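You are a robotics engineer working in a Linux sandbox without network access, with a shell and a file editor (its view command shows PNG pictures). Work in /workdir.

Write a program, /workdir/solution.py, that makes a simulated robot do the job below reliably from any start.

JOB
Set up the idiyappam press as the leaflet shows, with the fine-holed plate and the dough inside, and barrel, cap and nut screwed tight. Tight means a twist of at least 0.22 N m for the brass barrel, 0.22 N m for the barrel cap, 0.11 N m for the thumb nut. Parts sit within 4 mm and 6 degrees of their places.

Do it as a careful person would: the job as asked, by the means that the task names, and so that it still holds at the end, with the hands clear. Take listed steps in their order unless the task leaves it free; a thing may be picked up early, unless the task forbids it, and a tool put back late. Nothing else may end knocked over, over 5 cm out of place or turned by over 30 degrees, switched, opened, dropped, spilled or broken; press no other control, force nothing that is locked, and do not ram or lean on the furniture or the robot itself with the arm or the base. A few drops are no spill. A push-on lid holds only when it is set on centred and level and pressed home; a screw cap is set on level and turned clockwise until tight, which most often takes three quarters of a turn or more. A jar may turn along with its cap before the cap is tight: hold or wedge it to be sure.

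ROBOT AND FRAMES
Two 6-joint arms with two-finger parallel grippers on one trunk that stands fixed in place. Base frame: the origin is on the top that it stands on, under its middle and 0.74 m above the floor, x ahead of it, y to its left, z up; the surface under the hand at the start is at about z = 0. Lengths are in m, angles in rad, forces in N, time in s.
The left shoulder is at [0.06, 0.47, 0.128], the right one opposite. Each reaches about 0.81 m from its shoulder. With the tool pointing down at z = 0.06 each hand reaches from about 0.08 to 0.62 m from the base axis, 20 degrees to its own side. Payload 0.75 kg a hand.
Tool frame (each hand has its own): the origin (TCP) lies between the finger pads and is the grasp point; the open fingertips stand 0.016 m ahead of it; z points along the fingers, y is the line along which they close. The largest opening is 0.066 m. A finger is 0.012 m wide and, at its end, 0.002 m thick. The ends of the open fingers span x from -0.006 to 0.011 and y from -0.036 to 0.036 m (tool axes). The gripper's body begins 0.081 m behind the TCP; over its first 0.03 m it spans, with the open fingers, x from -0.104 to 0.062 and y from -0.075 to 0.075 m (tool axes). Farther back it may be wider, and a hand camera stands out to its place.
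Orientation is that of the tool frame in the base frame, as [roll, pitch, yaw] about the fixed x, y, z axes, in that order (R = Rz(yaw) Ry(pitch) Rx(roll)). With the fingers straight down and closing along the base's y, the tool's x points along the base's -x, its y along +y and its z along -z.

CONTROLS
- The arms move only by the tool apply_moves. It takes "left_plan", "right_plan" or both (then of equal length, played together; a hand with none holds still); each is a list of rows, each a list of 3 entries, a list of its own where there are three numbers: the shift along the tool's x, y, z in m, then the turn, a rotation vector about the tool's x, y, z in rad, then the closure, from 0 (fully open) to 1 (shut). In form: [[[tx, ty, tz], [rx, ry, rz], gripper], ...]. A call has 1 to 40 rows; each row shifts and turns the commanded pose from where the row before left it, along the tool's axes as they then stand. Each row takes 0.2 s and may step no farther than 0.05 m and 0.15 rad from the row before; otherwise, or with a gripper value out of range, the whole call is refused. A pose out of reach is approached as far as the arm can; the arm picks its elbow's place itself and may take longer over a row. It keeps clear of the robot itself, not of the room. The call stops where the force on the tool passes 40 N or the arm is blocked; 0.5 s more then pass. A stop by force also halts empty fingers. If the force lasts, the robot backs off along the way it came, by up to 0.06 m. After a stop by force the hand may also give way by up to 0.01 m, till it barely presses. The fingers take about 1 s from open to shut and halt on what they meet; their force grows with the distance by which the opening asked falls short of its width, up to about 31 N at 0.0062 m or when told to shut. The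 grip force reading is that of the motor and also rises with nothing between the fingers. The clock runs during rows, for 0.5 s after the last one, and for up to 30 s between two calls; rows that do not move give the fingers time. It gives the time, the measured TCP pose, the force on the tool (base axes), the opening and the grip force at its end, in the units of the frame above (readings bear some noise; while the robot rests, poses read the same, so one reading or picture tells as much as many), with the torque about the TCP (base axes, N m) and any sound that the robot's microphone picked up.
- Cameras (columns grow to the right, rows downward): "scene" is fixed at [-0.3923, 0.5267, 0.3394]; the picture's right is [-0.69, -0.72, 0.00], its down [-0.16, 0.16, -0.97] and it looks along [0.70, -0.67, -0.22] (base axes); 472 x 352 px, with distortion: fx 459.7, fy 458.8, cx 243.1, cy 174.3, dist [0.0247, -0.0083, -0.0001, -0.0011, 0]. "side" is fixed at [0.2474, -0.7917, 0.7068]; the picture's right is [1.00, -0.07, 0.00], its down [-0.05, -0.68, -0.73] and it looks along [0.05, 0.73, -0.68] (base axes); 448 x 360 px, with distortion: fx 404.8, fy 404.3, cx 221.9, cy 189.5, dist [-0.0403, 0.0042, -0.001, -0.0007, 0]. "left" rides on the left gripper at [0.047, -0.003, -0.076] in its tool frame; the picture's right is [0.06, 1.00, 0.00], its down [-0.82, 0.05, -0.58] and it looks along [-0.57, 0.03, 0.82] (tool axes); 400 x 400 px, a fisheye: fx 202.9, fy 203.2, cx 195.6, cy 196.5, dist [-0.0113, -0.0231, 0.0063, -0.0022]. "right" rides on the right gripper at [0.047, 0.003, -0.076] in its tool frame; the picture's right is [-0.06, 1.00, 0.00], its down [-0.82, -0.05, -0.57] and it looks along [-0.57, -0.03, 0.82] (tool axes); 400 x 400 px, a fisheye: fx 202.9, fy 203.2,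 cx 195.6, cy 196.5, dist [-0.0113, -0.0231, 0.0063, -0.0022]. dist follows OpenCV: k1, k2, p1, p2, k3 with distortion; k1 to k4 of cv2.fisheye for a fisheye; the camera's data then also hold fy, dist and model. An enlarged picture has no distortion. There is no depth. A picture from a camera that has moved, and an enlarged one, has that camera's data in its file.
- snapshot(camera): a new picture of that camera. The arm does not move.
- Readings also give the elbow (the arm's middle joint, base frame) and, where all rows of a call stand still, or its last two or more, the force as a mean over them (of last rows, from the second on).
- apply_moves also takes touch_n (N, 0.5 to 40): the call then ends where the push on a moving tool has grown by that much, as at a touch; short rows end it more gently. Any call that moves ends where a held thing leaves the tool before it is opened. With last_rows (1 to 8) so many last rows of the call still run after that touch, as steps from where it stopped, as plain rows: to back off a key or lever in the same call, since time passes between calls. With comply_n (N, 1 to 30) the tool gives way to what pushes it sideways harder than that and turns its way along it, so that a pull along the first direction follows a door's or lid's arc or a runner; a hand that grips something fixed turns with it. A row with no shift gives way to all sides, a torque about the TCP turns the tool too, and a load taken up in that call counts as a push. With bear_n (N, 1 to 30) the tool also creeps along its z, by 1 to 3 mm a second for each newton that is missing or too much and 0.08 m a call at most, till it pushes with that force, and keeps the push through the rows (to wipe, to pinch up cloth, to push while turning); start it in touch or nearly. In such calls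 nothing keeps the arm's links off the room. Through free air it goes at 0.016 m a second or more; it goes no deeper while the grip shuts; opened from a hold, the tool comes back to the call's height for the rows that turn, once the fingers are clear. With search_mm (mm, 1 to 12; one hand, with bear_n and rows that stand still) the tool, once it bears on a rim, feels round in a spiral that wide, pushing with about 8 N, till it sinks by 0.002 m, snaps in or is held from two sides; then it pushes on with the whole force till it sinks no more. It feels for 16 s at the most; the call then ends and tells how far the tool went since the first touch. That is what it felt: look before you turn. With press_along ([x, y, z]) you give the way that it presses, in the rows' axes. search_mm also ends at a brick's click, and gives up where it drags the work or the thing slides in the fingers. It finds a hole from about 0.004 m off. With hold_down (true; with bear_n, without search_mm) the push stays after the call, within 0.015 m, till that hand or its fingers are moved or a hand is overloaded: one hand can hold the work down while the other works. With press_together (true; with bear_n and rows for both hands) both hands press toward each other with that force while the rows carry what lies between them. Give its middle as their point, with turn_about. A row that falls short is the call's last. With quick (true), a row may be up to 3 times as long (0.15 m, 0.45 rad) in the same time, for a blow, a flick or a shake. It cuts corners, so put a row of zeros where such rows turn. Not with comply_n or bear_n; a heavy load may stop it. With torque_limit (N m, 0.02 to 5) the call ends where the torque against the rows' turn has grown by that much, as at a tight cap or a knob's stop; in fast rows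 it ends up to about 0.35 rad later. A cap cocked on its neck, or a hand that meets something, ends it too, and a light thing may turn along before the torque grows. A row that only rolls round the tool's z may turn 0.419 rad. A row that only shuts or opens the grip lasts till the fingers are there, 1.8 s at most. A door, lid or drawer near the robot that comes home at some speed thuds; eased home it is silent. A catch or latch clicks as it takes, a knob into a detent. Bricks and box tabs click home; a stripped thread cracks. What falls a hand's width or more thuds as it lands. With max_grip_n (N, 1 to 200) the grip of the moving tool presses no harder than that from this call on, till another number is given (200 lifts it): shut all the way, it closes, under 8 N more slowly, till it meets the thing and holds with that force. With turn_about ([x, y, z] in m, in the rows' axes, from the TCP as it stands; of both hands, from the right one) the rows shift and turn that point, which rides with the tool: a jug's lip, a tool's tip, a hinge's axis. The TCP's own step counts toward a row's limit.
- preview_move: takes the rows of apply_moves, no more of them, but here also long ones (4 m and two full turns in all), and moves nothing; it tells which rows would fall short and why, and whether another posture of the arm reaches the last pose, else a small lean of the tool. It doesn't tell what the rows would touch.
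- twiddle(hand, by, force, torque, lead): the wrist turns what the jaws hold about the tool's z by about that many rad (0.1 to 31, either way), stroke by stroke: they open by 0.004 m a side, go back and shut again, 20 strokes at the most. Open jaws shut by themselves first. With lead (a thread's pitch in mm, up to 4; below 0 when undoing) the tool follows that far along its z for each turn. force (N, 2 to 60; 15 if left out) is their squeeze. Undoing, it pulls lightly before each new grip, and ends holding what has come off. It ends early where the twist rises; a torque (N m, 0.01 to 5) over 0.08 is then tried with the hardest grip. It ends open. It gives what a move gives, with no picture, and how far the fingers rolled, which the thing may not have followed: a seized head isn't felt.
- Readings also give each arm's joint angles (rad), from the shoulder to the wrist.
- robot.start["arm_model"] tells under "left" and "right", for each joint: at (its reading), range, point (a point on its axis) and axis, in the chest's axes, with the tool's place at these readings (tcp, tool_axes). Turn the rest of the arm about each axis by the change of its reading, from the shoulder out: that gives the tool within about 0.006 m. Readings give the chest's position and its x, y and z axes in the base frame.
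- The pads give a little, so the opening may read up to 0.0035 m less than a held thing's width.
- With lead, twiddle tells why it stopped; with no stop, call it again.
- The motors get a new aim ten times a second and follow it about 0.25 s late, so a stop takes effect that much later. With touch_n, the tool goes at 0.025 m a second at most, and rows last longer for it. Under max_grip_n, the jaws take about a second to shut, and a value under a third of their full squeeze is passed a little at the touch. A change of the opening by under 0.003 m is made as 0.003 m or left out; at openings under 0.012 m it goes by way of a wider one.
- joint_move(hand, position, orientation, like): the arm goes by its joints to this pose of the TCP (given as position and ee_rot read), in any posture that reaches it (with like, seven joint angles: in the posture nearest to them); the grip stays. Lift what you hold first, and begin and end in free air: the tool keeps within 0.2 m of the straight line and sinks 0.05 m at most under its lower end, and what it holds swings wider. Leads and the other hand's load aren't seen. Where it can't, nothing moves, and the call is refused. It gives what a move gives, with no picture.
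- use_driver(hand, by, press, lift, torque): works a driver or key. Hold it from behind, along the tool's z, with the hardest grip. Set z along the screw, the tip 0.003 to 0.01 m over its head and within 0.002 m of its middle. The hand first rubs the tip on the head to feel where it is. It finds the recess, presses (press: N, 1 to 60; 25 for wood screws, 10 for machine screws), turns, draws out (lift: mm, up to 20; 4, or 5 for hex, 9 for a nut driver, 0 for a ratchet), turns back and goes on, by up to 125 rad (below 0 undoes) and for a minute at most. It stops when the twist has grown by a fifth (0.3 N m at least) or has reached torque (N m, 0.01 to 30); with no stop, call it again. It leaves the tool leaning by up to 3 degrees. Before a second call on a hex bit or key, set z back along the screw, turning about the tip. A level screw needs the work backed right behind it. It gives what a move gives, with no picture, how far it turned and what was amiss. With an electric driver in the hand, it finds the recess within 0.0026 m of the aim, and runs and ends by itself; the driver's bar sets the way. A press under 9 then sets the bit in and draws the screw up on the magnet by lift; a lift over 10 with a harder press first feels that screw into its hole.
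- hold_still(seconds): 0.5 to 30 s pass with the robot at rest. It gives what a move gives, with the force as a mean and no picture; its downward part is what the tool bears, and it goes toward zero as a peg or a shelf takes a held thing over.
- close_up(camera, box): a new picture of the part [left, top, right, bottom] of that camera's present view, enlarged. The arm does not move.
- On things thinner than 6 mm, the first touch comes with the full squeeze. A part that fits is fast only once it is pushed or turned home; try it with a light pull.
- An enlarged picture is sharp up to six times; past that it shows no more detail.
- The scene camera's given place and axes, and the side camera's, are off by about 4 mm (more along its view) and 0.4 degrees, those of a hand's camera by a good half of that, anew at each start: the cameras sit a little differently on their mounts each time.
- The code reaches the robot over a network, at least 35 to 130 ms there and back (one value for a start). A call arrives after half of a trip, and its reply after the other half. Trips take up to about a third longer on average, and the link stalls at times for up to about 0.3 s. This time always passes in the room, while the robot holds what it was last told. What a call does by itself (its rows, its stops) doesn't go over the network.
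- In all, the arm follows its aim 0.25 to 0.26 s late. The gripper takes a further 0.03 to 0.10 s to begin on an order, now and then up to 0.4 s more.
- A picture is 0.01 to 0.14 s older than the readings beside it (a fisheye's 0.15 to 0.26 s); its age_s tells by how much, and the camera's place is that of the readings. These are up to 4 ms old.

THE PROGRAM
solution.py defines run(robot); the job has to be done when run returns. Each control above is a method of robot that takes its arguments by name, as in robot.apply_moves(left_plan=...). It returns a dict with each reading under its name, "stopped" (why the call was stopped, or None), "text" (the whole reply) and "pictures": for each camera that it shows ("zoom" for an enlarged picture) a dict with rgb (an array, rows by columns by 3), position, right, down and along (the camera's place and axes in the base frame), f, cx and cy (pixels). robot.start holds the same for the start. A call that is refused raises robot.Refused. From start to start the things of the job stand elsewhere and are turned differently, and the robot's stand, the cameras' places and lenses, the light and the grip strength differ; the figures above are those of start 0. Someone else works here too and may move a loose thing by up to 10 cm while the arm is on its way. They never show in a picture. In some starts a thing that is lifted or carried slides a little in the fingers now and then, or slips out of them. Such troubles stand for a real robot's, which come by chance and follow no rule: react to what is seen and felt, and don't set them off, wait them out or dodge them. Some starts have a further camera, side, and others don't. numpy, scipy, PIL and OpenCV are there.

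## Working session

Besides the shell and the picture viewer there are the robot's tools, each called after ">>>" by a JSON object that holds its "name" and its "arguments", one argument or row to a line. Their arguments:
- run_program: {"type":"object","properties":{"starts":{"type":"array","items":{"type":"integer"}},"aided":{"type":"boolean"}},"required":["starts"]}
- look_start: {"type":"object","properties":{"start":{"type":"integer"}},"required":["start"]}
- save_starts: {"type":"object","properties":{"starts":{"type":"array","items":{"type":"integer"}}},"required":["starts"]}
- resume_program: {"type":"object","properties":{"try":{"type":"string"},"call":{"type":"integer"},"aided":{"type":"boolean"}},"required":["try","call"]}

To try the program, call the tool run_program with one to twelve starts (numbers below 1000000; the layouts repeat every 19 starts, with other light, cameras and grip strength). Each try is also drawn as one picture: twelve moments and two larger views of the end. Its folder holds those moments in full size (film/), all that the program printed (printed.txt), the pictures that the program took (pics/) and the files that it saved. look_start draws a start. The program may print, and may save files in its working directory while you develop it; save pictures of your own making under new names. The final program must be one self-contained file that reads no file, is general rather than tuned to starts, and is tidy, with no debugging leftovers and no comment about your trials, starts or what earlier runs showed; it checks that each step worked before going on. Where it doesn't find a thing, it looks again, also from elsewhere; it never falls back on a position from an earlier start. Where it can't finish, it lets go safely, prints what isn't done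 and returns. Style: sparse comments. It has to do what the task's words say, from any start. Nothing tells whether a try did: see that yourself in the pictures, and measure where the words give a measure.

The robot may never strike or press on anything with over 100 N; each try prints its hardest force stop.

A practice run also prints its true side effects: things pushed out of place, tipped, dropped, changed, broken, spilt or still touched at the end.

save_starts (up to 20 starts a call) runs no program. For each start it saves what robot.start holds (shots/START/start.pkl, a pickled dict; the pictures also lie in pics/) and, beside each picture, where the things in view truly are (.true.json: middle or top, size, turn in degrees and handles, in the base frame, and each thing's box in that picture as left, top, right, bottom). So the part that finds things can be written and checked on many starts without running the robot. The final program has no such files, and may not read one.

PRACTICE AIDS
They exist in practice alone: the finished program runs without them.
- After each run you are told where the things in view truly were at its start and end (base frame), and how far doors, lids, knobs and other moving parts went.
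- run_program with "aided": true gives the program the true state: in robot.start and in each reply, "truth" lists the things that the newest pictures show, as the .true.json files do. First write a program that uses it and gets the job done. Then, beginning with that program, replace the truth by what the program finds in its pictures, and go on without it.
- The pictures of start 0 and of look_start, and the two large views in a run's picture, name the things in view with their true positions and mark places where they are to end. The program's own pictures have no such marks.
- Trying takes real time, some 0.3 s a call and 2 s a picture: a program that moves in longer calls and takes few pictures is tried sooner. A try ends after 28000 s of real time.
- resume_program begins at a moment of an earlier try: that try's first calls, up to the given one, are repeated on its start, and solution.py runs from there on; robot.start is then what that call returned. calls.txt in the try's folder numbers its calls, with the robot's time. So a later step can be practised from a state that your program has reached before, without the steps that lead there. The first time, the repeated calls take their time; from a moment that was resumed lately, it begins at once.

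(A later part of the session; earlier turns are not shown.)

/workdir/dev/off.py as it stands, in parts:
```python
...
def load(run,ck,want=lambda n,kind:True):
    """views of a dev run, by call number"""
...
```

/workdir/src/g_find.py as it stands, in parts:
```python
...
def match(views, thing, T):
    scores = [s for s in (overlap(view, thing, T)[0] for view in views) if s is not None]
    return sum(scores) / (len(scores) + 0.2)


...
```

```bash
cd /workdir; python3 dev/lg.py 069_start27 552 710 | cut -c1-220
```

```text
# 069_start27
552 880 fit handle q0.80 d [-0.5 0.4 0.1 0.6 -0.7 0. ] at [270.7 39.6 199.7] L0.9 err [-3.4 -0.5 0.7]
552 880 -> is_seated True
552 880 -> mount true [0.274, 0.04, 0.207] yaw -150.0 tilt 0
552 880 == mount nut: ck_552
552 880 mount nut
552 880 place_stand
552 880 hop nut right tilt 15 None
552 880 pick right nut [0 0 20]L165
556 895 fit nut q0.71 d [-0.4 -0.4 0.8 0. -0. -0. ] at [356.4 -242. 0.8] L0.1 err [-4.1 0. -0. ]
558 897 fit nut q0.69 d [-0.4 -0.1 0.2 0. 0.1 0.1] at [356. -242. 0.9] L0.1 err [-4.5 -0. 0.1]
560 898 fit nut q0.64 d [0.3 0.1 0.2 -0.2 0.1 0.2] at [356.3 -241.9 1.2] L0.2 err [-4.2 0.1 0.4]
560 898 close_on right nut
561 901 -> close_on w27.4
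563 902 fit nut q0.73 d [-0.7 0.5 -0.1 0.5 0.2 0.3] at [354.4 -241.9 39.4] L0.7 err [-4.1 -0.9 0.6]
563 902 put_on right nut
565 907 fit nut q0.69 d [-0.1 -0.2 -0.1 -0.1 -0. 0.1] at [242.1 -14.8 238.8] L0.4 err [-2.7 -0.1 1. ]
566 907 fit stand q0.71 d [0.1 0.5 0.2 0. -0. -0.1] at [271.7 40.1 0.2] L0.0 err [-2.2 0.1 0.7]
567 907 fit handle q0.71 d [0.1 0.1 -0.2 0.1 -0.1 -0.4] at [271.8 40.1 199. ] L0.2 err [-2.2 0. -0. ]
569 911 fit nut q0.72 d [0.1 0.1 -0.2 -0.1 0. 0.1] at [272.5 38.9 239.4] L0.2 err [-2.3 -0.5 1.6]
569 911 lower right [272 40 229]L0
572 914 -> lower True left [-1.2 0.6 -0.9 0.1 -0. 0.1]
575 917 entry [1.3 -0.2 12. -0.2 -0.1 -0.3]
575 917 insert right nut [272 40 215]L0
575 917 lower right [272 40 220]L0
577 919 -> lower True left [-0.5 -0.3 1.6 0.1 0.2 0.2]
577 919 is_on_stem right
578 919 fit nut q0.72 d [0. -0. -0. 0.2 -0.2 0.1] at [271.3 39.7 222. ] L0.3 err [-2.6 -0.8 1.2]
579 919 fit handle q0.79 d [-1.7 -0.2 -2. 0.8 -0.2 0.1] at [270.1 39.9 196.9] L1.0 err [-3. -0.3 -2.1]
579 919 -> is_on_stem False
580 925 wiggle 1.5>0.7 at 221
580 925 is_on_stem right
581 925 fit nut q0.74 d [-0. -0.1 -0. -0.3 0.1 0.1] at [271.8 40.8 221.2] L0.5 err [-2.1 -0.6 1.4]
582 925 fit handle q0.76 d [-1.2 0.6 -2.7 0.1 -0.4 0.9] at [270.6 40.6 196.2] L0.5 err [-3.5 -0.4 -1.8]
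582 925 -> is_on_stem False
582 925 -> insert False
585 930 fit nut q0.69 d [0. 0.1 0. 0.5 -0.2 -0.1] at [244.9 -13.7 240.2] L0.3 err [-3. -1.1 1.4]
586 930 fit stand q0.69 d [0.2 -0.2 0.5 0. -0.1 0. ] at [271.9 39.9 0.5] L0.1 err [-2. -0.1 1. ]
587 930 fit handle q0.73 d [0.4 -0.5 -0.8 0.1 -0.1 1. ] at [272.1 39.3 198.7] L0.2 err [-2.9 0.3 -0.3]
589 934 fit nut q0.72 d [0. 0. -0.1 0. -0. 0.1] at [272.4 40.3 239.6] L0.3 err [-2.5 -0.2 0.8]
589 934 lower right [272 39 230]L0
592 938 -> lower True left [0.7 -0. -0.8 -0.2 -0.1 -0.1]
593 939 entry [0.2 0.5 13.7 0.2 -0. -0. ]
593 939 insert right nut [272 39 215]L0
593 939 lower right [272 39 220]L0
596 942 -> lower True left [-0.5 -0.5 2.1 0.2 -0.1 0. ]
596 942 is_on_stem right
597 942 fit nut q0.73 d [-0. -0. 0. 0.1 -0.1 0. ] at [271.6 38.7 222.3] L0.3 err [-2.3 -0.8 1.5]
598 942 fit handle q0.74 d [-1.2 -0.7 -1.6 0.9 -0.3 0.2] at [270.9 38.6 197.1] L1.1 err [-3.2 -0.5 -1.9]
598 942 -> is_on_stem False
599 948 wiggle 2.1>1.1 at 221
599 948 is_on_stem right
600 948 fit nut q0.72 d [0. -0. -0. 0. -0.2 0.2] at [271.7 39.1 221.3] L0.4 err [-2.2 -0.3 1.5]
601 948 fit handle q0.77 d [-0.9 -0.5 -2.3 0.7 -0.4 1.8] at [271.3 38.8 196.4] L1.0 err [-2.8 -0.3 -1.6]
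601 948 -> is_on_stem False
601 948 -> insert False
602 950 x the right hand cannot bring the nut over the press
602 950 x the right hand cannot bring the nut over the press
602 950 == recover: ck_602
602 950 recover nut
602 950 free_hands
603 951 set_aside right
604 952 put_down right [356 -242 1]L0 [-1 0 20]L165
606 959 fit nut q0.72 d [-0.3 0.2 -0.4 0.7 1.2 -0.4] at [356.4 -240.1 43.7] L1.6 err [-4. -0.2 0.9]
610 966 fit nut q0.67 d [1.9 2. 0. -0.1 -0. 0.1] at [358.2 -239.9 1.2] L0.2 err [-3.3 -0.8 0.4]
611 967 take_stock nut
629 1008 find_press (.,.,.,.)
629 1008 -> find_press True
629 1008 search (.,.,.,.) nut
637 1031 spot [0.36 -0.24 0.01] views 4
637 1031 == viewed from 629: ck_637
637 1031 fit nut q0.61 d [-0. -0. -0. -0.1 -0.4 -0. ] at [358.2 -239.9 12.9] L179.9 err [-3.8 -0.4 -6.3]
637 1031 fit nut q0.61 d [0. 0. -0. -0.1 0. -0. ] at [358.2 -239.9 12.8] L179.9 err [-4.1 -0.6 -6.4]
637 1031 fit nut q0.71 d [0. 0.1 0. 0.5 -0.3 -0. ] at [358.1 -239.9 0.7] L0.7 err [-3.6 -1.2 -0.1]
637 1031 fit nut q0.72 d [0. 0. 0. 0. -0. -0.] at [358.1 -239.9 0.7] L0.7 err [-4.1 -0.6 -0.1]
637 1031 -> search nut [-4 -1 0] [358 -240 1]L1 true [0.362, -0.239, 0.01] yaw 97.0 tilt 0
637 1031 -> take_stock stand [-1 1 1] fine-ho [-2 1 0] barrel [-1 1 0] dough [-2 2 -2] plunger [-1 1 1] cap [-1 1 1] handle [-2 1 -1] nut [-4 -1 0] leaflet [-3 0 -1] plate r [-4 0 -5] saucer
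639 1047 look_round left handle
640 1047 -> look_round True
640 1047 == mount nut: ck_640
640 1047 mount nut
640 1047 place_stand
640 1047 hop nut right tilt 15 None
640 1047 pick right nut [0 0 20]L165
644 1056 fit nut q0.72 d [0.4 0. 0.3 0.1 -0.6 0.2] at [358.5 -239.9 1. ] L0.2 err [-3.8 -0.6 0.2]
646 1058 fit nut q0.71 d [-0.2 -0.2 0. -0.2 -0. 0.2] at [358.2 -240.1 1.1] L0.3 err [-4.1 -0.8 0.3]
648 1059 fit nut q0.66 d [-0.1 0. -0.1 -0.1 0.1 -0.1] at [358.1 -240.1 1. ] L0.5 err [-4.2 -0.8 0.2]
649 1061 close_on right nut
650 1062 -> close_on w27.4
652 1064 fit nut q0.70 d [0.4 -0.1 0. 0.2 -0.4 -0.5] at [357.6 -240.5 39.5] L0.3 err [-3.7 -0.2 0.7]
652 1064 put_on right nut
654 1069 fit nut q0.67 d [-0.1 -0.3 0.3 -0. 0.1 -0.1] at [253.5 -19.7 239.8] L0.3 err [-2.7 -1. 1. ]
655 1069 fit stand q0.70 d [-1. -0.7 0.3 0. -0. 0.1] at [271.9 39.9 0.3] L0.1 err [-2. -0.1 0.8]
656 1069 fit handle q0.70 d [-0.1 -0.7 -0.5 0.1 -0.1 -0.9] at [271.7 39.2 198.8] L0.2 err [-3.3 0.2 -0.2]
658 1072 fit nut q0.71 d [0. -0. -0. -0.1 -0. 0.1] at [272.6 40.1 239.2] L0.3 err [-2.6 -0.2 1.4]
658 1072 lower right [272 39 230]L0
661 1076 -> lower True left [-0.8 -0. -0.9 -0.1 0.1 0.1]
663 1078 entry [0.2 0.4 14.2 0.2 -0.1 0. ]
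663 1078 insert right nut [272 39 215]L0
663 1078 lower right [272 39 220]L0
666 1081 -> lower True left [0.2 -0.6 1.2 0.4 -0. 0.1]
666 1081 is_on_stem right
667 1081 fit nut q0.73 d [-0. -0.1 0.1 -0.1 0. 0. ] at [271.8 38.5 221.6] L0.4 err [-2.4 -1. 1.7]
668 1081 fit handle q0.80 d [-0.6 -0.9 -2.4 0.9 -0.2 -0.1] at [271.1 38.3 196.4] L1.1 err [-2.9 0.2 -1.6]
668 1081 -> is_on_stem False
669 1087 wiggle 1.2>-0.4 at 220
669 1087 is_on_stem right
670 1087 fit nut q0.70 d [0.1 0.2 -0.1 0.3 -0.3 0.3] at [271.9 39.4 219.8] L0.4 err [-2.3 -1.1 1. ]
671 1087 fit handle q0.75 d [-0.5 -0. -4.2 0.8 -0.4 -1.4] at [271.2 39.2 194.7] L1.1 err [-3.8 0.1 -2.3]
671 1087 -> is_on_stem False
671 1087 -> insert False
674 1092 fit nut q0.68 d [0.1 0.2 -0.2 0.7 -0.3 0.1] at [254.5 -18.4 241.5] L0.5 err [-2.8 -0.8 0.7]
675 1092 fit stand q0.71 d [0.1 -0.1 0.1 0. -0. -0.1] at [272. 39.9 0.1] L0.0 err [-1.9 -0.1 0.6]
676 1092 fit handle q0.76 d [-0.3 -0.6 -0.8 0.1 -0.1 -1.4] at [271.5 39.2 198.3] L0.1 err [-2.5 0.2 -0.7]
678 1095 fit nut q0.73 d [0. 0. -0. 0. -0. -0.] at [271.5 39. 239.1] L0.2 err [-2.7 -0.3 1.3]
678 1095 lower right [272 39 229]L0
681 1099 -> lower True left [0.2 -0.2 0.9 0.1 -0. -0.1]
684 1101 entry [0.8 0.8 15. 0.2 0.1 -0.1]
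684 1101 insert right nut [272 39 214]L0
684 1101 lower right [272 39 220]L0
687 1105 -> lower True left [-0.1 -0.2 2.3 0.1 -0.2 -0.2]
687 1105 is_on_stem right
688 1105 fit nut q0.73 d [0. -0. -0. 0.1 -0.1 0.1] at [271.5 39. 222.1] L0.3 err [-2.8 -0.4 1.3]
689 1105 fit handle q0.79 d [-1.2 -0.6 -1.8 0.5 -0.2 -0.3] at [270.3 38.6 196.5] L0.6 err [-3.7 -0.4 -2.5]
689 1105 -> is_on_stem False
690 1110 wiggle 2.3>0.3 at 220
690 1110 is_on_stem right
691 1110 fit nut q0.74 d [0. 0. 0. 0.4 -0.3 0.3] at [271.7 38.9 220.1] L0.4 err [-2.5 -0.5 1.3]
692 1110 fit handle q0.76 d [-0.9 -0.4 -3.4 1. -0.4 -1.8] at [270.7 38.8 194.9] L1.2 err [-3.4 0.6 -1.1]
692 1110 -> is_on_stem False
692 1110 -> insert False
692 1110 x the right arm cannot go straight to its place
692 1110 x the right arm cannot go straight to its place
692 1110 == recover: ck_692
692 1110 recover nut
692 1110 free_hands
693 1112 set_aside right
693 1112 x the right arm cannot go straight to its place
693 1112 x the right arm cannot go straight to its place
693 1112 x the right arm cannot go straight to its place
693 1112 == recover: ck_693
693 1112 recover nut
693 1112 free_hands
694 1112 set_aside right
694 1112 x the right arm cannot go straight to its place
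694 1112 x the right arm cannot go straight to its place
694 1112 x the right arm cannot go straight to its place
694 1112 == recover: ck_694
694 1112 recover nut
694 1112 free_hands
695 1113 set_aside right
695 1113 x the right arm cannot go straight to its place
695 1113 x the right arm cannot go straight to its place
695 1113 x the right arm cannot go straight to its place
695 1113 free_hands
696 1114 set_aside right
696 1114 x the right arm cannot go straight to its place
696 1114 x the right arm cannot go straight to its place
697 1116 !! stops so far: 1, the hardest at 40 N | stopped in row 4 (right hand): the force on the tool passed its limit at 40 N (the readings are from after the stop); the commanded pose is
```

```bash
cd /workdir; cat dev/rd.py | head -40; ls runs/069_start27 | head -30; python3 dev/rd.py 069_start27 565 602 'thumb nut' 2>&1 | cut -c1-200 | head -50
```

```text
"""rd.py run from to: readings"""
import sys,pickle,glob,numpy as np
np.set_printoptions(suppress=True,linewidth=200,precision=2)
run=glob.glob('/workdir/runs/'+sys.argv[1])[0]
for n,k,r in pickle.load(open(run+'/log.pkl','rb')):
    if int(sys.argv[2])<=r['call']<=int(sys.argv[3]) and n not in('close_up','snapshot'):
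        h=k.get('hand') or ('left' if 'left_plan' in k else 'right'); rows=k.get(h+'_plan') or []
        T={t['name']:t for t in r.get('truth') or []}
        print(r['call'],n[:5],h[0],len(rows),'sum',(np.sum([x[0] for x in rows],0)*1e3).round(1) if rows else '','pos',(np.array(r[h+'_position'])*1e3).round(1),'F',r[h+'_ft_force'],'M',r[h+'_moment'],'w',r[h+'_gripper_width'],'g',r[h+'_grip_force'],r['stopped'] and r['stopped'][:30],*[(T[x]['centre'],T[x]['yaw'],T[x].get('tilt')) for x in sys.argv[4:] if x in T])
calls.txt
ck_0.pkl
ck_104.pkl
ck_152.pkl
ck_164.pkl
ck_198.pkl
ck_227.pkl
ck_287.pkl
ck_328.pkl
ck_365.pkl
ck_436.pkl
ck_498.pkl
ck_552.pkl
ck_602.pkl
ck_61.pkl
ck_637.pkl
ck_640.pkl
ck_692.pkl
ck_693.pkl
ck_694.pkl
ck_80.pkl
film
film.png
log.pkl
log.txt
pics
printed.txt
solution.py
v0059.jpg
v0061.jpg
568 apply r 9 sum [-58.   -2.5  16.8] pos [273.4  43.7 260.8] F [-3.3, -10.1, -6.6] M [0.16, -0.08, -0.02] w 0.0274 g 21.3 None ([0.275, 0.039, 0.247], 13.0, 0)
570 apply r 3 sum [ 0.9  1.5 -9.3] pos [273.5  45.  256.6] F [4.9, 13.0, 5.5] M [-0.19, 0.02, -0.02] w 0.0274 g 21.1 None ([0.275, 0.04, 0.243], 13.0, 0)
571 apply r 3 sum [1.3 1.4 2.8] pos [273.1  44.5 253.9] F [5.4, 13.3, 4.9] M [-0.2, 0.04, 0.01] w 0.0274 g 20.7 None ([0.275, 0.04, 0.24], 13.0, 0)
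572 apply r 3 sum [0.9 0.1 3.1] pos [271.4  45.3 250. ] F [6.2, 13.8, 4.9] M [-0.13, 0.1, 0.01] w 0.0274 g 21.3 None ([0.273, 0.041, 0.236], 13.0, 0)
573 apply r 1 sum [ 0.  -2.   7.5] pos [271.4  44.  252.6] F [-2.1, -5.8, -4.2] M [0.17, -0.01, 0.06] w 0.0274 g 21.0 None ([0.273, 0.039, 0.239], 13.0, 0)
574 apply r 1 sum [ 0.  -0.7  8.5] pos [273.2  44.6 251.6] F [0.0, 1.1, 1.9] M [-0.17, 0.04, -0.03] w 0.0274 g 20.9 None ([0.275, 0.04, 0.238], 13.0, 0)
575 apply r 1 sum [ 1.   0.7 -0.9] pos [273.8  44.6 248.4] F [1.5, 2.8, 1.6] M [-0.11, 0.03, 0.03] w 0.0274 g 20.8 None ([0.275, 0.04, 0.235], 13.0, 0)
576 apply r 3 sum [ 0.5  0.7 -8.8] pos [272.5  45.3 244. ] F [5.4, 13.0, 4.3] M [-0.1, 0.13, 0.01] w 0.0274 g 20.7 None ([0.274, 0.04, 0.23], 13.0, 0)
577 apply r 3 sum [ 1.  -0.2  2.7] pos [272.2  44.4 243.5] F [4.1, 9.5, 4.0] M [-0.15, 0.1, 0.02] w 0.0274 g 20.5 None ([0.274, 0.04, 0.23], 13.0, 0)
580 apply r 25 sum [ 0.8 -1.8  0.4] pos [272.6  45.7 242.7] F [2.8, 7.8, 1.3] M [-0.03, -0.05, -0.02] w 0.0274 g 20.8 None ([0.274, 0.041, 0.229], 14.0, 1)
583 apply r 5 sum [-5.4  0.5 -5.9] pos [273.2  46.1 261.9] F [-2.8, -9.5, -6.0] M [0.15, 0.0, 0.04] w 0.0274 g 20.9 None ([0.275, 0.041, 0.248], 14.0, 0)
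584 apply r 9 sum [ 59.4   0.2 -28. ] pos [246.   -8.9 261.8] F [3.7, 9.3, 3.2] M [-0.17, 0.04, 0.0] w 0.0274 g 21.0 None ([0.248, -0.013, 0.248], 15.0, 0)
588 apply r 8 sum [-57.6  -1.9  26.5] pos [273.2  45.  261.1] F [-4.3, -10.0, -6.0] M [0.13, -0.1, -0.04] w 0.0274 g 21.3 None ([0.275, 0.04, 0.248], 15.0, 0)
590 apply r 3 sum [ 1.3 -0.4 -9.2] pos [273.2  44.5 257.3] F [5.3, 13.2, 6.0] M [-0.16, 0.04, -0.04] w 0.0274 g 20.7 None ([0.275, 0.039, 0.244], 15.0, 0)
591 apply r 3 sum [ 1.2 -0.   2.9] pos [273.4  43.4 254.6] F [5.3, 12.3, 5.2] M [-0.14, 0.06, -0.03] w 0.0274 g 20.6 None ([0.275, 0.039, 0.241], 15.0, 0)
592 apply r 3 sum [0.7 0.8 3.2] pos [273.6  44.1 250.5] F [6.0, 13.0, 5.6] M [-0.18, 0.07, -0.01] w 0.0274 g 20.7 None ([0.275, 0.039, 0.237], 15.0, 0)
593 apply r 1 sum [0.4 0.  0.7] pos [273.2  44.5 249.9] F [6.0, 12.8, 5.7] M [-0.19, 0.0, 0.02] w 0.0274 g 21.3 None ([0.275, 0.04, 0.237], 15.0, 0)
594 apply r 3 sum [1.  0.  2.8] pos [272.9  44.  247.4] F [4.5, 13.0, 5.3] M [-0.21, 0.02, -0.01] w 0.0274 g 20.7 None ([0.275, 0.039, 0.234], 15.0, 0)
595 apply r 3 sum [ 0.7 -0.1  2.7] pos [272.7  43.6 244. ] F [2.8, 9.1, 1.9] M [-0.05, 0.04, -0.01] w 0.0274 g 21.3 None ([0.274, 0.039, 0.231], 15.0, 0)
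596 apply r 3 sum [0.6 0.  5.2] pos [272.5  43.5 243.8] F [-1.9, -4.7, -5.8] M [0.24, -0.02, -0.01] w 0.0274 g 21.1 None ([0.274, 0.039, 0.23], 15.0, 0)
599 apply r 25 sum [ 0.6 -1.1 -1.9] pos [272.6  44.  242.8] F [4.8, 11.7, 6.1] M [-0.18, 0.13, -0.01] w 0.027 g 21.0 None ([0.274, 0.039, 0.229], 17.0, 0)
602 apply r 5 sum [-4.4  0.5 -6.8] pos [274.1  43.  261.4] F [-1.8, -4.7, -2.2] M [0.02, -0.06, -0.04] w 0.027 g 20.6 None ([0.276, 0.038, 0.248], 17.0, 1)
```

```bash
cd /workdir; cat dev/o_dev.py | head -220
```

```text
import pickle, os, time, traceback, glob
np.set_printoptions(suppress=True,linewidth=200,precision=2)
NM={'stand':'press stand','plate rest':'plate rest','barrel':'brass barrel','cap':'barrel cap','plunger':'brass plunger','nut':'thumb nut','handle':'cross handle','dough':'dough roll','fine-holed plate':'fine-holed plate','leaflet':'leaflet','saucer':'steel saucer'}
RESUME=None; RB=None; LOGF=None; DEPTH=[0]; JOB=None
class Log:
    def __init__(s,robot,n=0): s.r=robot; s.n=n; s.log=[]; s.start=robot.start; s.Refused=robot.Refused; s.truth={}; s.t=0; s._add('start',{},robot.start)
    def _add(s,n,k,r):
        d={a:b for a,b in r.items() if a!='pictures'}; d['pictures']={}; d['call']=s.n; s.t=r.get('time_s',s.t)
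        for t in r.get('truth') or []: s.truth[t['name']]=t
        for c,p in r.get('pictures',{}).items():
            f=sorted((x for x in os.listdir('pics') if x.endswith('_'+c+'.png')),key=lambda x:int(x.split('_')[0]))
            d['pictures'][c]=dict({a:b for a,b in p.items() if a!='rgb'},file=f[-1] if f else None); p['file']=f[-1] if f else None
        s.log.append((n,k,d))
        if r.get('stopped') or 'out of reach' in r.get('text','') or any(w in r.get('text','').lower() for w in('sound','heard')): say('!!',extra(r))
    def __getattr__(s,n):
        if n.startswith('__'): raise AttributeError(n)
        def f(**k):
            s.n+=1
            try: r=getattr(s.r,n)(**k)
            except s.Refused as e: say('REFUSED',n,e); raise
            s._add(n,k,r); return r
        return f
    def save(s): pickle.dump(s.log,open('log.pkl','wb'))
def say(*a):
    if LOGF: print(f'{RB.n:4d} {RB.t:4.0f} '+' '*DEPTH[0],*a,file=LOGF,flush=True)
def state(J):
    K=J.kit; ix=lambda t:None if t is None else K.things.index(t)
    return dict(T=[t.T for t in K.things],n=RB.n,calibrated=J.calibrated,lists={k:[ix(t) for t in getattr(J,k)] for k in('fitted','to_do','tight')},
        arms=[dict({k:v for k,v in a.__dict__.items() if k not in('robot','load','reply','mate')},load=ix(a.load),reply={k:v for k,v in a.reply.items() if k!='pictures'}) for a in J.arms])
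def ckpt(J,name):
    pickle.dump(state(J),open(f'ck_{RB.n}.pkl','wb')); say(f'== {name}: ck_{RB.n}')
def restore(cls,robot,path):
    s=pickle.load(open(path,'rb')); robot.n=s['n']; robot.start=dict(robot.start,**{k:v for a in s['arms'] for k,v in a['reply'].items() if k not in robot.start}); robot.start['pictures']={a['side']:a['lens'] for a in s['arms']}
    J=cls(robot); K=J.kit
    for t,T in zip(K.things,s['T']): t.T=T
    for k,v in s['lists'].items(): setattr(J,k,[K.things[i] for i in v])
    J.calibrated=s['calibrated']
    for a,d in zip(J.arms,s['arms']): a.__dict__.update(d); a.load=None if d['load'] is None else K.things[d['load']]
    return J
def errs(J,only=None):
    out=[]
    for t in J.kit.things:
        if only and t not in only: continue
        if t.T is None: out.append(t.name[:7]+' NONE'); continue
        if t.name in NM and NM[t.name] in RB.truth:
            W=RB.truth[NM[t.name]]; out.append(f'{t.name[:7]} {((t.centre()-W["centre"])*1e3).round().astype(int)}')
        else: out.append(f'{t.name[:7]} {(t.centre()*1e3).round().astype(int)}')
    return ' '.join(out)
def overlay(v,items,name=None,k=1):
    im=cv2.resize(v.rgb[:,:,::-1].copy(),None,fx=k,fy=k,interpolation=cv2.INTER_CUBIC)
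    for i,(shape,T) in enumerate(items):
        X=v.visible_edges(shape,T,[h for j,h in enumerate(items) if j!=i])[0]
        for u in v.project(apply(T,X)) if len(X) else []:
            u=np.round((u+0.5)*k-0.5).astype(int); im[u[1],u[0]]=(255,0,255); im[u[1],u[0]+1]=(255,255,0)
    if name: cv2.imwrite(name,im)
    return im
def rd(arm):
    r=arm.reply; s=arm.side; return f"F{np.array(r[s+'_ft_force'])} M{np.array(r[s+'_moment'])} w{arm.width*1e3:.1f} g{r[s+'_grip_force']} stop={r['stopped']}"
def tr(name):
    t=RB.truth.get(NM.get(name,name)); return '' if t is None else f"true {t['centre']} yaw {t['yaw']} tilt {t['tilt']}"
def extra(r):
    return ' | '.join(l for l in r['text'].split('\n') if not l.startswith(('left_','right_','chest','time_s')))[:400]
SC=np.array([1e3,1e3,1e3,57.3,57.3,57.3])
def brief(x):
    if isinstance(x,Arm): return x.side
    if isinstance(x,Thing): return x.name[:7]
    if isinstance(x,np.ndarray) and x.shape==(4,4): return f'{(x[:3,3]*1e3).round().astype(int)}L{lean(x)/DEG:.0f}'.replace('  ',' ')
    if isinstance(x,(float,np.floating)): return f'{x:.3f}'
    if isinstance(x,(tuple,list)): return '('+','.join(map(brief,x[:4]))+')'
    if isinstance(x,(dict,Room,View)): return '.'
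    return str(x)
_best_fit=best_fit
def best_fit(views,shape,guess,*a,**k):
    f=_best_fit(views,shape,guess,*a,**k); t=next((t for t in JOB.kit.things if t.shape is shape),JOB.kit.dough if len(shape.solids)==1 else JOB.kit.stand); W=RB.truth.get(NM.get(t.name))
    say(f'fit {t.name[:7]} q{f.quality:.2f} d',(gap(f.T,guess)*SC).round(1),'at',(f.T[:3,3]*1e3).round(1),f'L{lean(f.T)/DEG:.1f}','' if W is None else f'err {((t.centre(f.T)-W["centre"])*1e3).round(1)}')
    overlay(views[0],[(shape,f.T)],f'v{RB.n:04d}.jpg'); return f
def traced(owner,name,after=None,before=None):
    g=getattr(owner,name) if owner else globals()[name]
    def f(*a,**k):
        shown=a[1:] if owner and owner is not Arm else a
        if before: before(*a)
        say(name,*[brief(x) for x in shown]); DEPTH[0]+=1; t=time.process_time()
        try: r=g(*a,**k)
        except Trouble as e: say('x',e); raise
        finally: DEPTH[0]-=1
        t=time.process_time()-t
        if r is not None or after: say('->',name,'' if r is None else brief(r),after(*a) if after else '')
        return r
    if owner: setattr(owner,name,f)
    else: globals()[name]=f
for _n in('draw_out','put_down','set_aside','free_hands','pick','put_on','is_seated','turn_handle','look_round','screw','screw_against','place_stand','calibrate','find_press','find_on_press'):
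    traced(Job,_n)
traced(Job,'recover',before=lambda J,p:ckpt(J,'recover'))
traced(Job,'take_stock',lambda J,p:errs(J))
traced(Job,'search',lambda J,v,t:errs(J,[t])+' '+brief(t.T)+' '+tr(t.name))
traced(Job,'is_on_stem')
_vfs=Job.view_from_sides
def vfs(J,thing,spot):
    n=RB.n; V=_vfs(J,thing,spot); say('spot',spot,'views',len(V)); ckpt(J,f'viewed from {n}'); return V
Job.view_from_sides=vfs
traced(Job,'mount',lambda J,p:tr(p.name),lambda J,p:ckpt(J,'mount '+p.name))
traced(Job,'tighten',lambda J,p:tr(p.name),lambda J,p:ckpt(J,'tighten '+p.name))
traced(Job,'close_on',lambda J,a,p:f'w{a.width*1e3:.1f}')
traced(Job,'stroke',lambda J,a,p,*_:tr(p.name)+f' z{a.tool[2,3]*1e3:.1f}')
traced(Job,'lower',lambda J,a,T,*_:f'left {(gap(a.load.T,T)*SC).round(1)}')
traced(None,'hole_count')
traced(Job,'insert',before=lambda J,a,p,T:say('entry',(gap(p.T,T)*SC).round(1)))
_trace=Arm.trace
def _tr(a,poses,**k):
    if len(poses)==len(SPIRAL) and a.load and k.get('rest')==1 and norm(poses[0][:3,3]-poses[-1][:3,3])<0.001:
        z=a.tool[2,3]; _trace(a,poses,**k); say(f'wiggle {(z-poses[-1][2,3])*1e3:.1f}>{(a.tool[2,3]-poses[-1][2,3])*1e3:.1f} at {a.load.T[2,3]*1e3:.0f}')
    else: _trace(a,poses,**k)
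Arm.trace=_tr
_next_hop=next_hop
def next_hop(part,*a,**k):
    r=_next_hop(part,*a,**k)
    if r is None: say('hop none'); return r
    arm,G,stop=r; say('hop',part.name[:7],arm.side,'tilt',round(np.arccos(np.clip(-G[2,2],-1,1))/DEG),None if stop is None else brief(stop[0])); return r
def go(J):
    J.work(); print('left to do:',[p.name for p in J.to_do],f'calls {RB.n} t {RB.t:.0f} cpu {time.process_time():.0f}')
def run(robot):
    global RB,LOGF,JOB
    RB=Log(robot); LOGF=open('log.txt','w')
    try:
        JOB=restore(Job,RB,RESUME) if RESUME else Job(RB)
        go(JOB)
    except Exception: print(traceback.format_exc()[-1200:])
    finally: RB.save()
def reread(J,n):
    RB.n=n
    for a in J.arms: a.read(RB.start); a.aim=None; a.closure=float(np.clip(1-a.width/OPENING,0,1))
def yaws(tag,*names):
    RB.snapshot(camera='scene'); print(tag,' '.join(f"{n} {RB.truth[NM[n]]['yaw']:.0f} z{RB.truth[NM[n]]['centre'][2]}" for n in names))
```

```bash
cd /workdir; cat > dev/zs.py <<'E'
"""zs.py run: changes of true heights of the parts on the press"""
import sys,pickle,glob,numpy as np,re
for run in sorted(glob.glob('/workdir/runs/'+sys.argv[1])):
    L=pickle.load(open(run+'/log.pkl','rb')); marks={}
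    for l in open(run+'/log.txt'):
        m=re.match(r'\s*(\d+)\s+\d+\s+(put_on|insert|lower|is_on_stem|wiggle|tighten|screw_against|turn_handle|is_seated|mount|recover|stroke|close_on)(.*)',l)
        if m: marks[int(m[1])]=(m[2]+m[3])[:24]
    last={}; cur=''; out=[]
    for n,k,r in L:
        cur=marks.get(r['call']-1,cur)
        T={t['name']:t for t in r.get('truth') or []}
        if 'press stand' not in T: continue
        s=np.array(T['press stand']['centre'][:2]); ch=[]
        for x,hi in (('dough roll',0.104),('brass plunger',0.178),('cross handle',0.21)):
            if x in T and np.hypot(*(np.array(T[x]['centre'][:2])-s))<0.01 and T[x]['centre'][2]<hi:
                z=round(T[x]['centre'][2]*1e3)
                if last.get(x)!=z: ch.append(f"{x.split()[-1 if x[0]!='d' else 0][:2]}{z}"); last[x]=z
        if ch: out.append(f"{r['call']}:{cur.split()[0] if cur else ''}:{'/'.join(ch)}")
    print(run.split('/')[-1],' '.join(out))
E
python3 dev/zs.py '069_*' | cut -c1-900
```

```text
069_start25 279:lower:do99 314:lower:pl177 315:lower:do98/pl172 316:lower:do99/pl173 383:lower:pl174 386:lower:do98/pl173 387:lower:do99 393:lower:do98 394:lower:do99/pl174 395:lower:pl173 487:lower:do98 489:lower:do99/ha208 490:lower:do98/ha207 491:lower:do99 520:lower:pl174 524:is_on_stem:do97/pl170/ha204 525:is_on_stem:do96/pl169/ha203 542:close_on:do97/pl170 543:stroke:ha204 552:close_on:pl171/ha205 558:stroke:pl172 559:stroke:do98 561:close_on:ha206 564:stroke:ha205 569:close_on:ha206 588:close_on:ha205 589:close_on:pl173/ha206 591:close_on:pl172 609:close_on:ha205 610:close_on:ha206 613:stroke:ha205 618:close_on:ha206 619:close_on:do97/pl171/ha204 620:close_on:pl170 621:close_on:pl171/ha205 624:stroke:pl172 625:stroke:do98 630:stroke:ha206 633:close_on:ha205 635:close_on:ha206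 651:close_on:do99/pl174/ha207 652:close_on:do98/pl173 665:close_on:do99 674:close_on:pl174 675:close_on:do
069_start27 324:lower:do99 359:lower:pl175 360:lower:pl174 361:lower:pl173 421:lower:pl174 422:lower:do98/pl173 424:lower:do99/pl174 426:lower:pl173 427:lower:pl174 428:lower:pl173 544:lower:do98 545:lower:do97/pl171 546:lower:do98/pl173/ha208 547:lower:ha207 548:lower:do99 576:lower:pl174 577:lower:do98/pl173/ha206 579:is_on_stem:ha207 580:is_on_stem:pl172/ha206 583:is_on_stem:do99/pl173/ha207 595:lower:pl174 596:lower:do98/pl173 598:is_on_stem:do99/pl174 599:is_on_stem:do98/pl172/ha206 602:is_on_stem:do99/pl173/ha207 665:lower:pl174 666:lower:do98/pl173/ha206 669:is_on_stem:do97/pl171/ha204 671:is_on_stem:ha205 672:is_on_stem:do99/pl173/ha207 686:lower:do98 687:lower:ha206 689:is_on_stem:ha207 690:is_on_stem:do97/pl171/ha204 693:recover:do98/pl172/ha206 695:recover:pl173
069_start31 220:wiggle:do99 257:wiggle:pl175 258:wiggle:do98/pl172 259:wiggle:do99/pl173 296:wiggle:do98 298:wiggle:do99 301:wiggle:do98 302:wiggle:do99/pl174 303:wiggle:pl173 399:lower:do98/pl172 400:lower:do99/pl173 401:lower:pl174/ha209 402:lower:pl173 403:lower:ha207 430:lower:pl174 431:lower:do98/pl173 434:is_on_stem:do97/pl171/ha205 435:is_on_stem:do96/pl170/ha203 450:close_on:ha204 452:stroke:do97/pl172/ha205 453:stroke:do98/ha206 458:stroke:pl173 464:close_on:ha207 472:close_on:do99/pl174 474:close_on:do98/pl173 484:close_on:do99/pl174 486:close_on:do98 487:stroke:pl173 491:close_on:pl174 492:close_on:do99 494:close_on:do98/pl173 501:close_on:do99/pl174 504:close_on:do98 505:stroke:do99 514:close_on:do98 515:close_on:do99 517:close_on:do98 518:stroke:do99 525:close_on:do98/pl173 534:close_on:pl172/ha206 540:stroke:pl173 552:close_on:ha207 565:close_on:do99/pl174 566:close_on:pl17
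069_start33 369:lower:do99 403:lower:pl177 404:lower:pl173 446:lower:pl174 447:lower:pl173 452:wiggle:pl174 453:wiggle:pl173 548:lower:do98/pl172 549:lower:pl173 550:lower:do99/ha208 551:lower:ha207 658:lower:do98 661:is_on_stem:do99 675:close_on:pl174 699:close_on:ha208 702:stroke:ha207 708:close_on:ha208 710:close_on:ha207 737:close_on:ha208 742:stroke:ha207 746:close_on:do98/pl173 747:close_on:ha206 749:close_on:ha207 750:stroke:do99/pl174 761:close_on:do98/pl173 763:close_on:do99 776:close_on:pl174 778:close_on:pl173 791:close_on:pl174 797:close_on:do98/pl173 800:close_on:do99/pl174 806:close_on:do98/pl172/ha206 808:close_on:pl173 810:close_on:ha207 811:close_on:do99 825:close_on:pl174
069_start36 215:lower:do99 252:lower:pl174 253:lower:pl173 311:lower:do98 312:wiggle:do99/pl174 313:wiggle:pl173 429:lower:pl174 430:lower:pl173 432:lower:do98 433:lower:do97/pl171 434:lower:pl170/ha207 436:lower:do98/pl173 437:lower:do99 465:lower:do98 466:lower:do97/pl172/ha205 469:is_on_stem:do98/pl173/ha207 485:close_on:do99/pl174 510:close_on:pl175/ha208 520:stroke:pl174 522:close_on:pl175 523:close_on:ha209 531:stroke:ha208 535:close_on:ha209 538:stroke:ha208 544:close_on:pl177 550:stroke:pl176 552:close_on:ha209 571:close_on:pl174/ha208 573:close_on:ha207 584:close_on:do98 587:close_on:do99 589:close_on:do98/pl173 602:close_on:do99/pl174 603:close_on:do98/pl172/ha205 604:close_on:ha206 619:stroke:pl173 624:stroke:ha207 628:close_on:pl172/ha206 630:close_on:pl173 642:close_on:pl172/ha205 643:close_on:do97/pl171 659:close_on:pl170/ha204 660:close_on:pl171
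069_start39 266:lower:do99 302:lower:pl176 303:lower:do98/pl173 304:lower:do99 460:lower:pl174 461:lower:pl173 468:lower:pl174 469:lower:pl173 584:lower:do98 586:wiggle:do99/pl174 587:wiggle:pl173/ha208 588:lower:do98/pl172/ha206 589:lower:do99/pl173/ha207 619:lower:do98 622:is_on_stem:do97/pl171/ha205 636:close_on:do98 637:stroke:pl172 638:stroke:ha206 640:stroke:pl173 648:stroke:ha207 658:close_on:do99/pl174 683:stroke:do98 684:stroke:do99 701:close_on:do98 702:close_on:do99/ha208 704:close_on:do98/ha207 705:stroke:do99 713:close_on:do98 714:close_on:do99 715:close_on:do98/pl172/ha205 716:close_on:do97 717:close_on:do98 718:stroke:ha206 724:stroke:pl173 733:close_on:do97/pl170/ha204 734:close_on:do96/pl169/ha203 749:close_on:do97/pl170 750:close_on:do98/pl172/ha205 764:close_on:ha206 765:stroke:pl173 767:stroke:ha207 769:stroke:do99/pl174 787:close_on:pl173 789:close_on:do98
069_start43 246:lower:do99 284:wiggle:pl175 285:wiggle:do98/pl172 286:wiggle:do99/pl173 374:lower:pl174 376:lower:pl173 377:lower:pl174 379:lower:do98/pl173 380:lower:do99 381:lower:pl174 382:lower:pl173 494:lower:pl174 496:lower:pl173 497:lower:do98 498:lower:do99/ha208 499:lower:do98/ha207 500:lower:do99 530:lower:do98 531:lower:pl174 532:lower:do96/pl171/ha204 535:is_on_stem:do98/pl173/ha206 551:stroke:ha207 552:stroke:do99 568:close_on:pl174 569:close_on:do98/pl173 570:close_on:do99/pl174 580:close_on:do98/pl173/ha206 582:close_on:ha207 585:stroke:do99 589:close_on:do98 591:close_on:do99 597:close_on:do98/pl174 598:close_on:do99 604:close_on:do98 606:close_on:do99 616:close_on:do98/pl173/ha206 617:close_on:ha207 619:stroke:do99/pl174 624:close_on:do98 625:close_on:do99 632:close_on:do98/pl173 638:stroke:do99/pl174 641:close_on:do98/pl173 646:close_on:do99/pl174 647:close_on:do97/pl17
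069_start48 254:wiggle:do99 353:lower:pl177 354:lower:pl174 355:lower:pl173 414:lower:pl174 418:lower:pl173 517:lower:pl174 518:lower:do98/pl173/ha207 520:lower:do99 582:lower:do98/ha206 583:lower:pl172 586:is_on_stem:do97/pl171/ha205 601:stroke:pl172 605:stroke:do98 607:close_on:ha206 615:close_on:pl173 624:close_on:do99/pl174/ha207 626:close_on:do98/pl173 641:close_on:do99/pl174/ha208 643:close_on:do98/ha207 644:stroke:do99 651:close_on:do98 652:close_on:do99 654:close_on:do98 655:stroke:do99 660:close_on:do98/pl173 661:close_on:pl174 662:close_on:pl173 663:stroke:do99/pl174 668:close_on:do98 669:close_on:do99 670:close_on:do98/pl173/ha206 671:close_on:pl172 672:close_on:pl173 681:close_on:pl172 682:close_on:pl173 684:close_on:ha207 698:close_on:pl172/ha206 699:close_on:do97/ha205 713:close_on:do98/ha206 714:stroke:pl173 718:stroke:ha207 720:close_on:pl174 721:close_on:do99/pl173 729:c
069_start61 220:wiggle:do99 255:lower:pl177 256:lower:do98/pl173 257:lower:do99 315:lower:do98 316:lower:do99 323:lower:do98 325:lower:do99 436:lower:do98 437:lower:do99/pl174 438:lower:do98/pl173/ha208 439:lower:ha206 440:lower:do99/ha207 467:lower:pl174 468:lower:do98/pl172/ha206 471:is_on_stem:do97/ha205 474:is_on_stem:do96/pl170/ha203 475:is_on_stem:pl169 491:close_on:pl170 493:stroke:do97/pl171/ha204 499:stroke:ha205 512:stroke:pl172 515:close_on:do98/pl173/ha206 518:stroke:pl172 524:close_on:pl173/ha207 527:stroke:ha206 537:close_on:ha207 542:stroke:ha206 548:close_on:ha207 550:close_on:ha206 569:close_on:pl172 580:close_on:pl173 581:close_on:pl172 582:close_on:do96/pl170/ha203 583:close_on:pl171/ha204 584:stroke:do97 586:stroke:ha205 588:stroke:pl172 596:close_on:do98 597:close_on:ha206 599:close_on:do97/pl171/ha205 612:close_on:pl172 627:stroke:do98/ha206 629:stroke:pl173 632:clo
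069_start68 221:lower:do99 255:lower:do98/pl173 256:lower:do99 312:wiggle:pl174 314:wiggle:do97/pl171 315:wiggle:do99/pl173 317:wiggle:pl174 318:wiggle:pl173 319:wiggle:pl174 320:wiggle:do98/pl173 321:wiggle:do99 323:wiggle:pl174 324:wiggle:pl173 430:lower:do98/pl172 431:lower:pl173 432:lower:do99/pl174/ha208 433:lower:do98/pl173/ha207 434:lower:do99 460:lower:do98 487:stroke:do99 495:close_on:do98 496:close_on:do99/pl174/ha208 498:close_on:ha207 499:stroke:pl173 504:close_on:pl174 505:close_on:ha208 508:stroke:ha207 515:close_on:ha208 516:close_on:ha207 527:close_on:ha208 529:close_on:ha207 535:close_on:pl175/ha208 537:close_on:pl174 540:stroke:ha207 544:close_on:pl175/ha208 547:stroke:pl174 552:stroke:ha207 557:close_on:ha208 559:close_on:ha207 566:close_on:do98/pl173/ha206 569:stroke:ha207 578:close_on:do99 579:close_on:pl174 580:close_on:do98 581:close_on:pl173 582:close_on:do99/pl17
069_start75 289:lower:do99 323:lower:do98/pl173 324:lower:do99 367:lower:pl174 368:lower:pl173 370:wiggle:pl174 371:wiggle:pl173 462:lower:pl174 464:lower:do98/pl173/ha209 465:lower:ha206 466:lower:do99/ha207 495:lower:do98 498:is_on_stem:pl172/ha205 499:is_on_stem:do97/pl171 513:close_on:do98/pl172 515:stroke:ha206 517:stroke:pl173 520:stroke:ha207 523:close_on:pl172/ha206 524:close_on:do99/pl174/ha207 525:close_on:ha208 526:close_on:ha207 534:close_on:ha208 535:close_on:ha207 544:close_on:ha208 545:close_on:ha207 547:stroke:pl173 553:close_on:pl174 559:stroke:pl173 560:stroke:pl174 565:stroke:pl173 570:close_on:pl174 571:close_on:do98/pl173 572:close_on:pl174 573:close_on:do99 587:stroke:pl173 588:close_on:do98/pl174 589:close_on:do99 590:close_on:do98/pl173/ha206 593:stroke:ha207 601:stroke:do99 602:close_on:do98 603:close_on:do99/pl174 608:close_on:do98/pl172/ha205 609:close_on:do97/
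069_start91 214:lower:do99 248:lower:pl175 249:lower:pl174 250:lower:pl173 304:lower:pl174 306:lower:pl173 409:lower:pl174 410:wiggle:pl173 413:wiggle:do98/pl172 414:wiggle:do99/pl173 415:lower:pl174 416:lower:ha209 417:lower:pl173/ha207 472:lower:do98/pl171/ha205 473:is_on_stem:do97 475:is_on_stem:ha204 491:close_on:ha205 493:stroke:do98/pl172 498:stroke:ha206 510:stroke:pl173 515:close_on:ha207 525:stroke:ha206 547:close_on:ha207 566:close_on:do99/pl174 568:close_on:do98/pl173 579:close_on:do97/pl171/ha204 581:close_on:do98/pl172/ha205 582:stroke:pl173/ha206 585:recover:pl172 586:recover:pl173/ha207 587:recover:do99/pl174 590:recover:do98/pl172/ha205 591:recover:do97/pl171 627:stroke:do98/pl172 642:close_on:ha206 656:close_on:do97/pl171/ha205 667:close_on:do98/pl172 668:close_on:pl173/ha206 669:close_on:ha207 683:close_on:do99 686:stroke:pl174 696:close_on:pl173 704:close_on:pl174 706:
```

```bash
cd /workdir; python3 dev/zs.py '069_*' | awk '{printf "%s ", $1; for(i=NF-9;i<=NF;i++) printf "%s ", $i; print ""}' | sed 's/close_on/c/g; s/stroke/s/g; s/turn_handle/T/g'; tail -32 runs/069_start61/log.txt | cut -c1-170
```

```text
069_start25 675:c:do98/pl173 677:c:do99 678:c:do98 683:c:do99 686:c:pl174 687:c:do98/pl173 689:c:pl172/ha205 690:c:do97/pl171/ha204 704:c:ha205 705:c:do98/pl172 
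069_start27 666:lower:do98/pl173/ha206 669:is_on_stem:do97/pl171/ha204 671:is_on_stem:ha205 672:is_on_stem:do99/pl173/ha207 686:lower:do98 687:lower:ha206 689:is_on_stem:ha207 690:is_on_stem:do97/pl171/ha204 693:recover:do98/pl172/ha206 695:recover:pl173 
069_start31 552:c:ha207 565:c:do99/pl174 566:c:pl173 582:c:pl174 597:s:pl173 598:s:do98 599:c:ha206 605:c:do96/pl170/ha204 606:c:pl169/ha203 620:c:pl170 
069_start33 776:c:pl174 778:c:pl173 791:c:pl174 797:c:do98/pl173 800:c:do99/pl174 806:c:do98/pl172/ha206 808:c:pl173 810:c:ha207 811:c:do99 825:c:pl174 
069_start36 603:c:do98/pl172/ha205 604:c:ha206 619:s:pl173 624:s:ha207 628:c:pl172/ha206 630:c:pl173 642:c:pl172/ha205 643:c:do97/pl171 659:c:pl170/ha204 660:c:pl171 
069_start39 733:c:do97/pl170/ha204 734:c:do96/pl169/ha203 749:c:do97/pl170 750:c:do98/pl172/ha205 764:c:ha206 765:s:pl173 767:s:ha207 769:s:do99/pl174 787:c:pl173 789:c:do98 
069_start43 648:c:pl171 660:c:do98/pl173/ha207 675:s:do99/pl174 685:c:do98/pl173 688:s:do99 692:c:pl174 696:c:pl173 698:c:do97/pl172/ha205 699:c:pl171 713:c:do96/ha204 
069_start48 714:s:pl173 718:s:ha207 720:c:pl174 721:c:do99/pl173 729:c:pl174 732:c:do98/pl173 750:c:do99 751:c:pl174 752:c:do98/pl172/ha205 753:c:do97/pl171 
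069_start61 599:c:do97/pl171/ha205 612:c:pl172 627:s:do98/ha206 629:s:pl173 632:c:ha207 646:c:do96/pl170/ha204 647:c:pl169/ha203 660:c:do97/pl171/ha205 662:c:do96/pl170/ha203 663:c:pl169 
069_start68 597:c:do99 598:c:do98 599:c:pl172/ha205 600:c:do97/pl171 615:c:do98/pl172 617:s:ha206 621:c:pl173 639:c:ha207 658:c:do99/pl174 660:c:do98/pl173 
069_start75 645:c:ha207 654:c:do99/pl174 658:c:do98/pl173 660:c:pl172/ha205 661:c:do97/pl171/ha204 674:c:ha205 675:c:do98/pl173/ha206 676:c:ha207 686:c:ha206 687:c:ha207 
069_start91 683:c:do99 686:s:pl174 696:c:pl173 704:c:pl174 706:c:do98 707:c:do99 708:c:pl173 709:c:do98 729:c:do99/pl174 731:c:do98/pl173 
 630  928       close_on left nut
 631  930       -> close_on  w26.9
 632  935       !! left joints allow a turn about the tool's z of: [4.363, -1.571] | stopped in row 11 (left hand): the torque grew by the amount asked; the commanded pos
 635  938      -> stroke (1.243,True) true [0.233, 0.031, 0.224] yaw -147.0 tilt 0 z235.2
 635  938      stroke left nut 5.200 0.187
 637  940       fit nut q0.70 d [-0.   0.2  1.5 -0.1  0.1 -0. ] at [228.7  33.3 215.9] L0.2 err [-4.2  2.7  1.1]
 639  942       close_on left nut
 640  943       -> close_on  w26.9
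 641  944       !! left joints allow a turn about the tool's z of: [5.411, -0.524] | stopped in row 4 (left hand): the torque grew by the amount asked; the commanded pose
 644  947      -> stroke (0.160,True) true [0.233, 0.031, 0.224] yaw -148.0 tilt 0 z235.4
 645  948     -> screw True 
 649  958    -> screw_against True 
 649  958    is_seated left nut 0
 650  958     fit stand q0.68 d [-0.9  0.7  0.8 -0.1  0.1 -0.2] at [228.4  32.4   0.8] L0.2 err [-5.5  1.4  1.3]
 651  958     fit handle q0.76 d [-1.4  1.2 -4.   0.2 -0.1 -0.7] at [227.5  33.9 195.8] L0.1 err [-5.5  1.9  0.8]
 652  958     fit nut q0.69 d [ 1.1 -0.2 -0.5 -0.6 -0.1  0. ] at [228.6  33.7 211.3] L0.6 err [-4.4  3.2  0.5]
 652  958    -> is_seated True 
 652  958   -> tighten  true [0.233, 0.031, 0.22] yaw -148.0 tilt 0
 652  958   turn_handle left 0.203 1.047 0.035
 652  958    look_round left handle
 653  958    -> look_round True 
 654  958    fit stand q0.68 d [-0.2  0.1  0.3 -0.1  0.1  0. ] at [228.2  32.4   0.3] L0.2 err [-5.6  1.5  0.8]
 655  958    fit handle q0.77 d [-1.2  1.  -3.7  0.2 -0.1 -0.2] at [227.5  33.9 195.6] L0.1 err [-5.5  1.9  0.6]
 657  966    fit nut q0.67 d [ 0.6 -0.7  1.1  0.1  0.1 -0.2] at [229.   33.1 211.9] L0.5 err [-3.9  2.6  1.1]
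 659  969    close_on left nut
 660  970    -> close_on  w26.2
 663  974    look_round left handle
 664  974    -> look_round True 
 665  974    fit stand q0.70 d [ 0.8 -0.3  0.4 -0.1  0.1  0.2] at [229.1  32.1   0.4] L0.2 err [-4.8  1.2  0.9]
 666  974    fit handle q0.74 d [ 0.  -0.  -2.3 -0.1  0.  -0.1] at [229.4  32.6 197.1] L0.2 err [-4.6  1.6  2.1]
 666  974  -> mount  true [0.234, 0.031, 0.22] yaw -136.0 tilt 0
 666  974  free_hands
```

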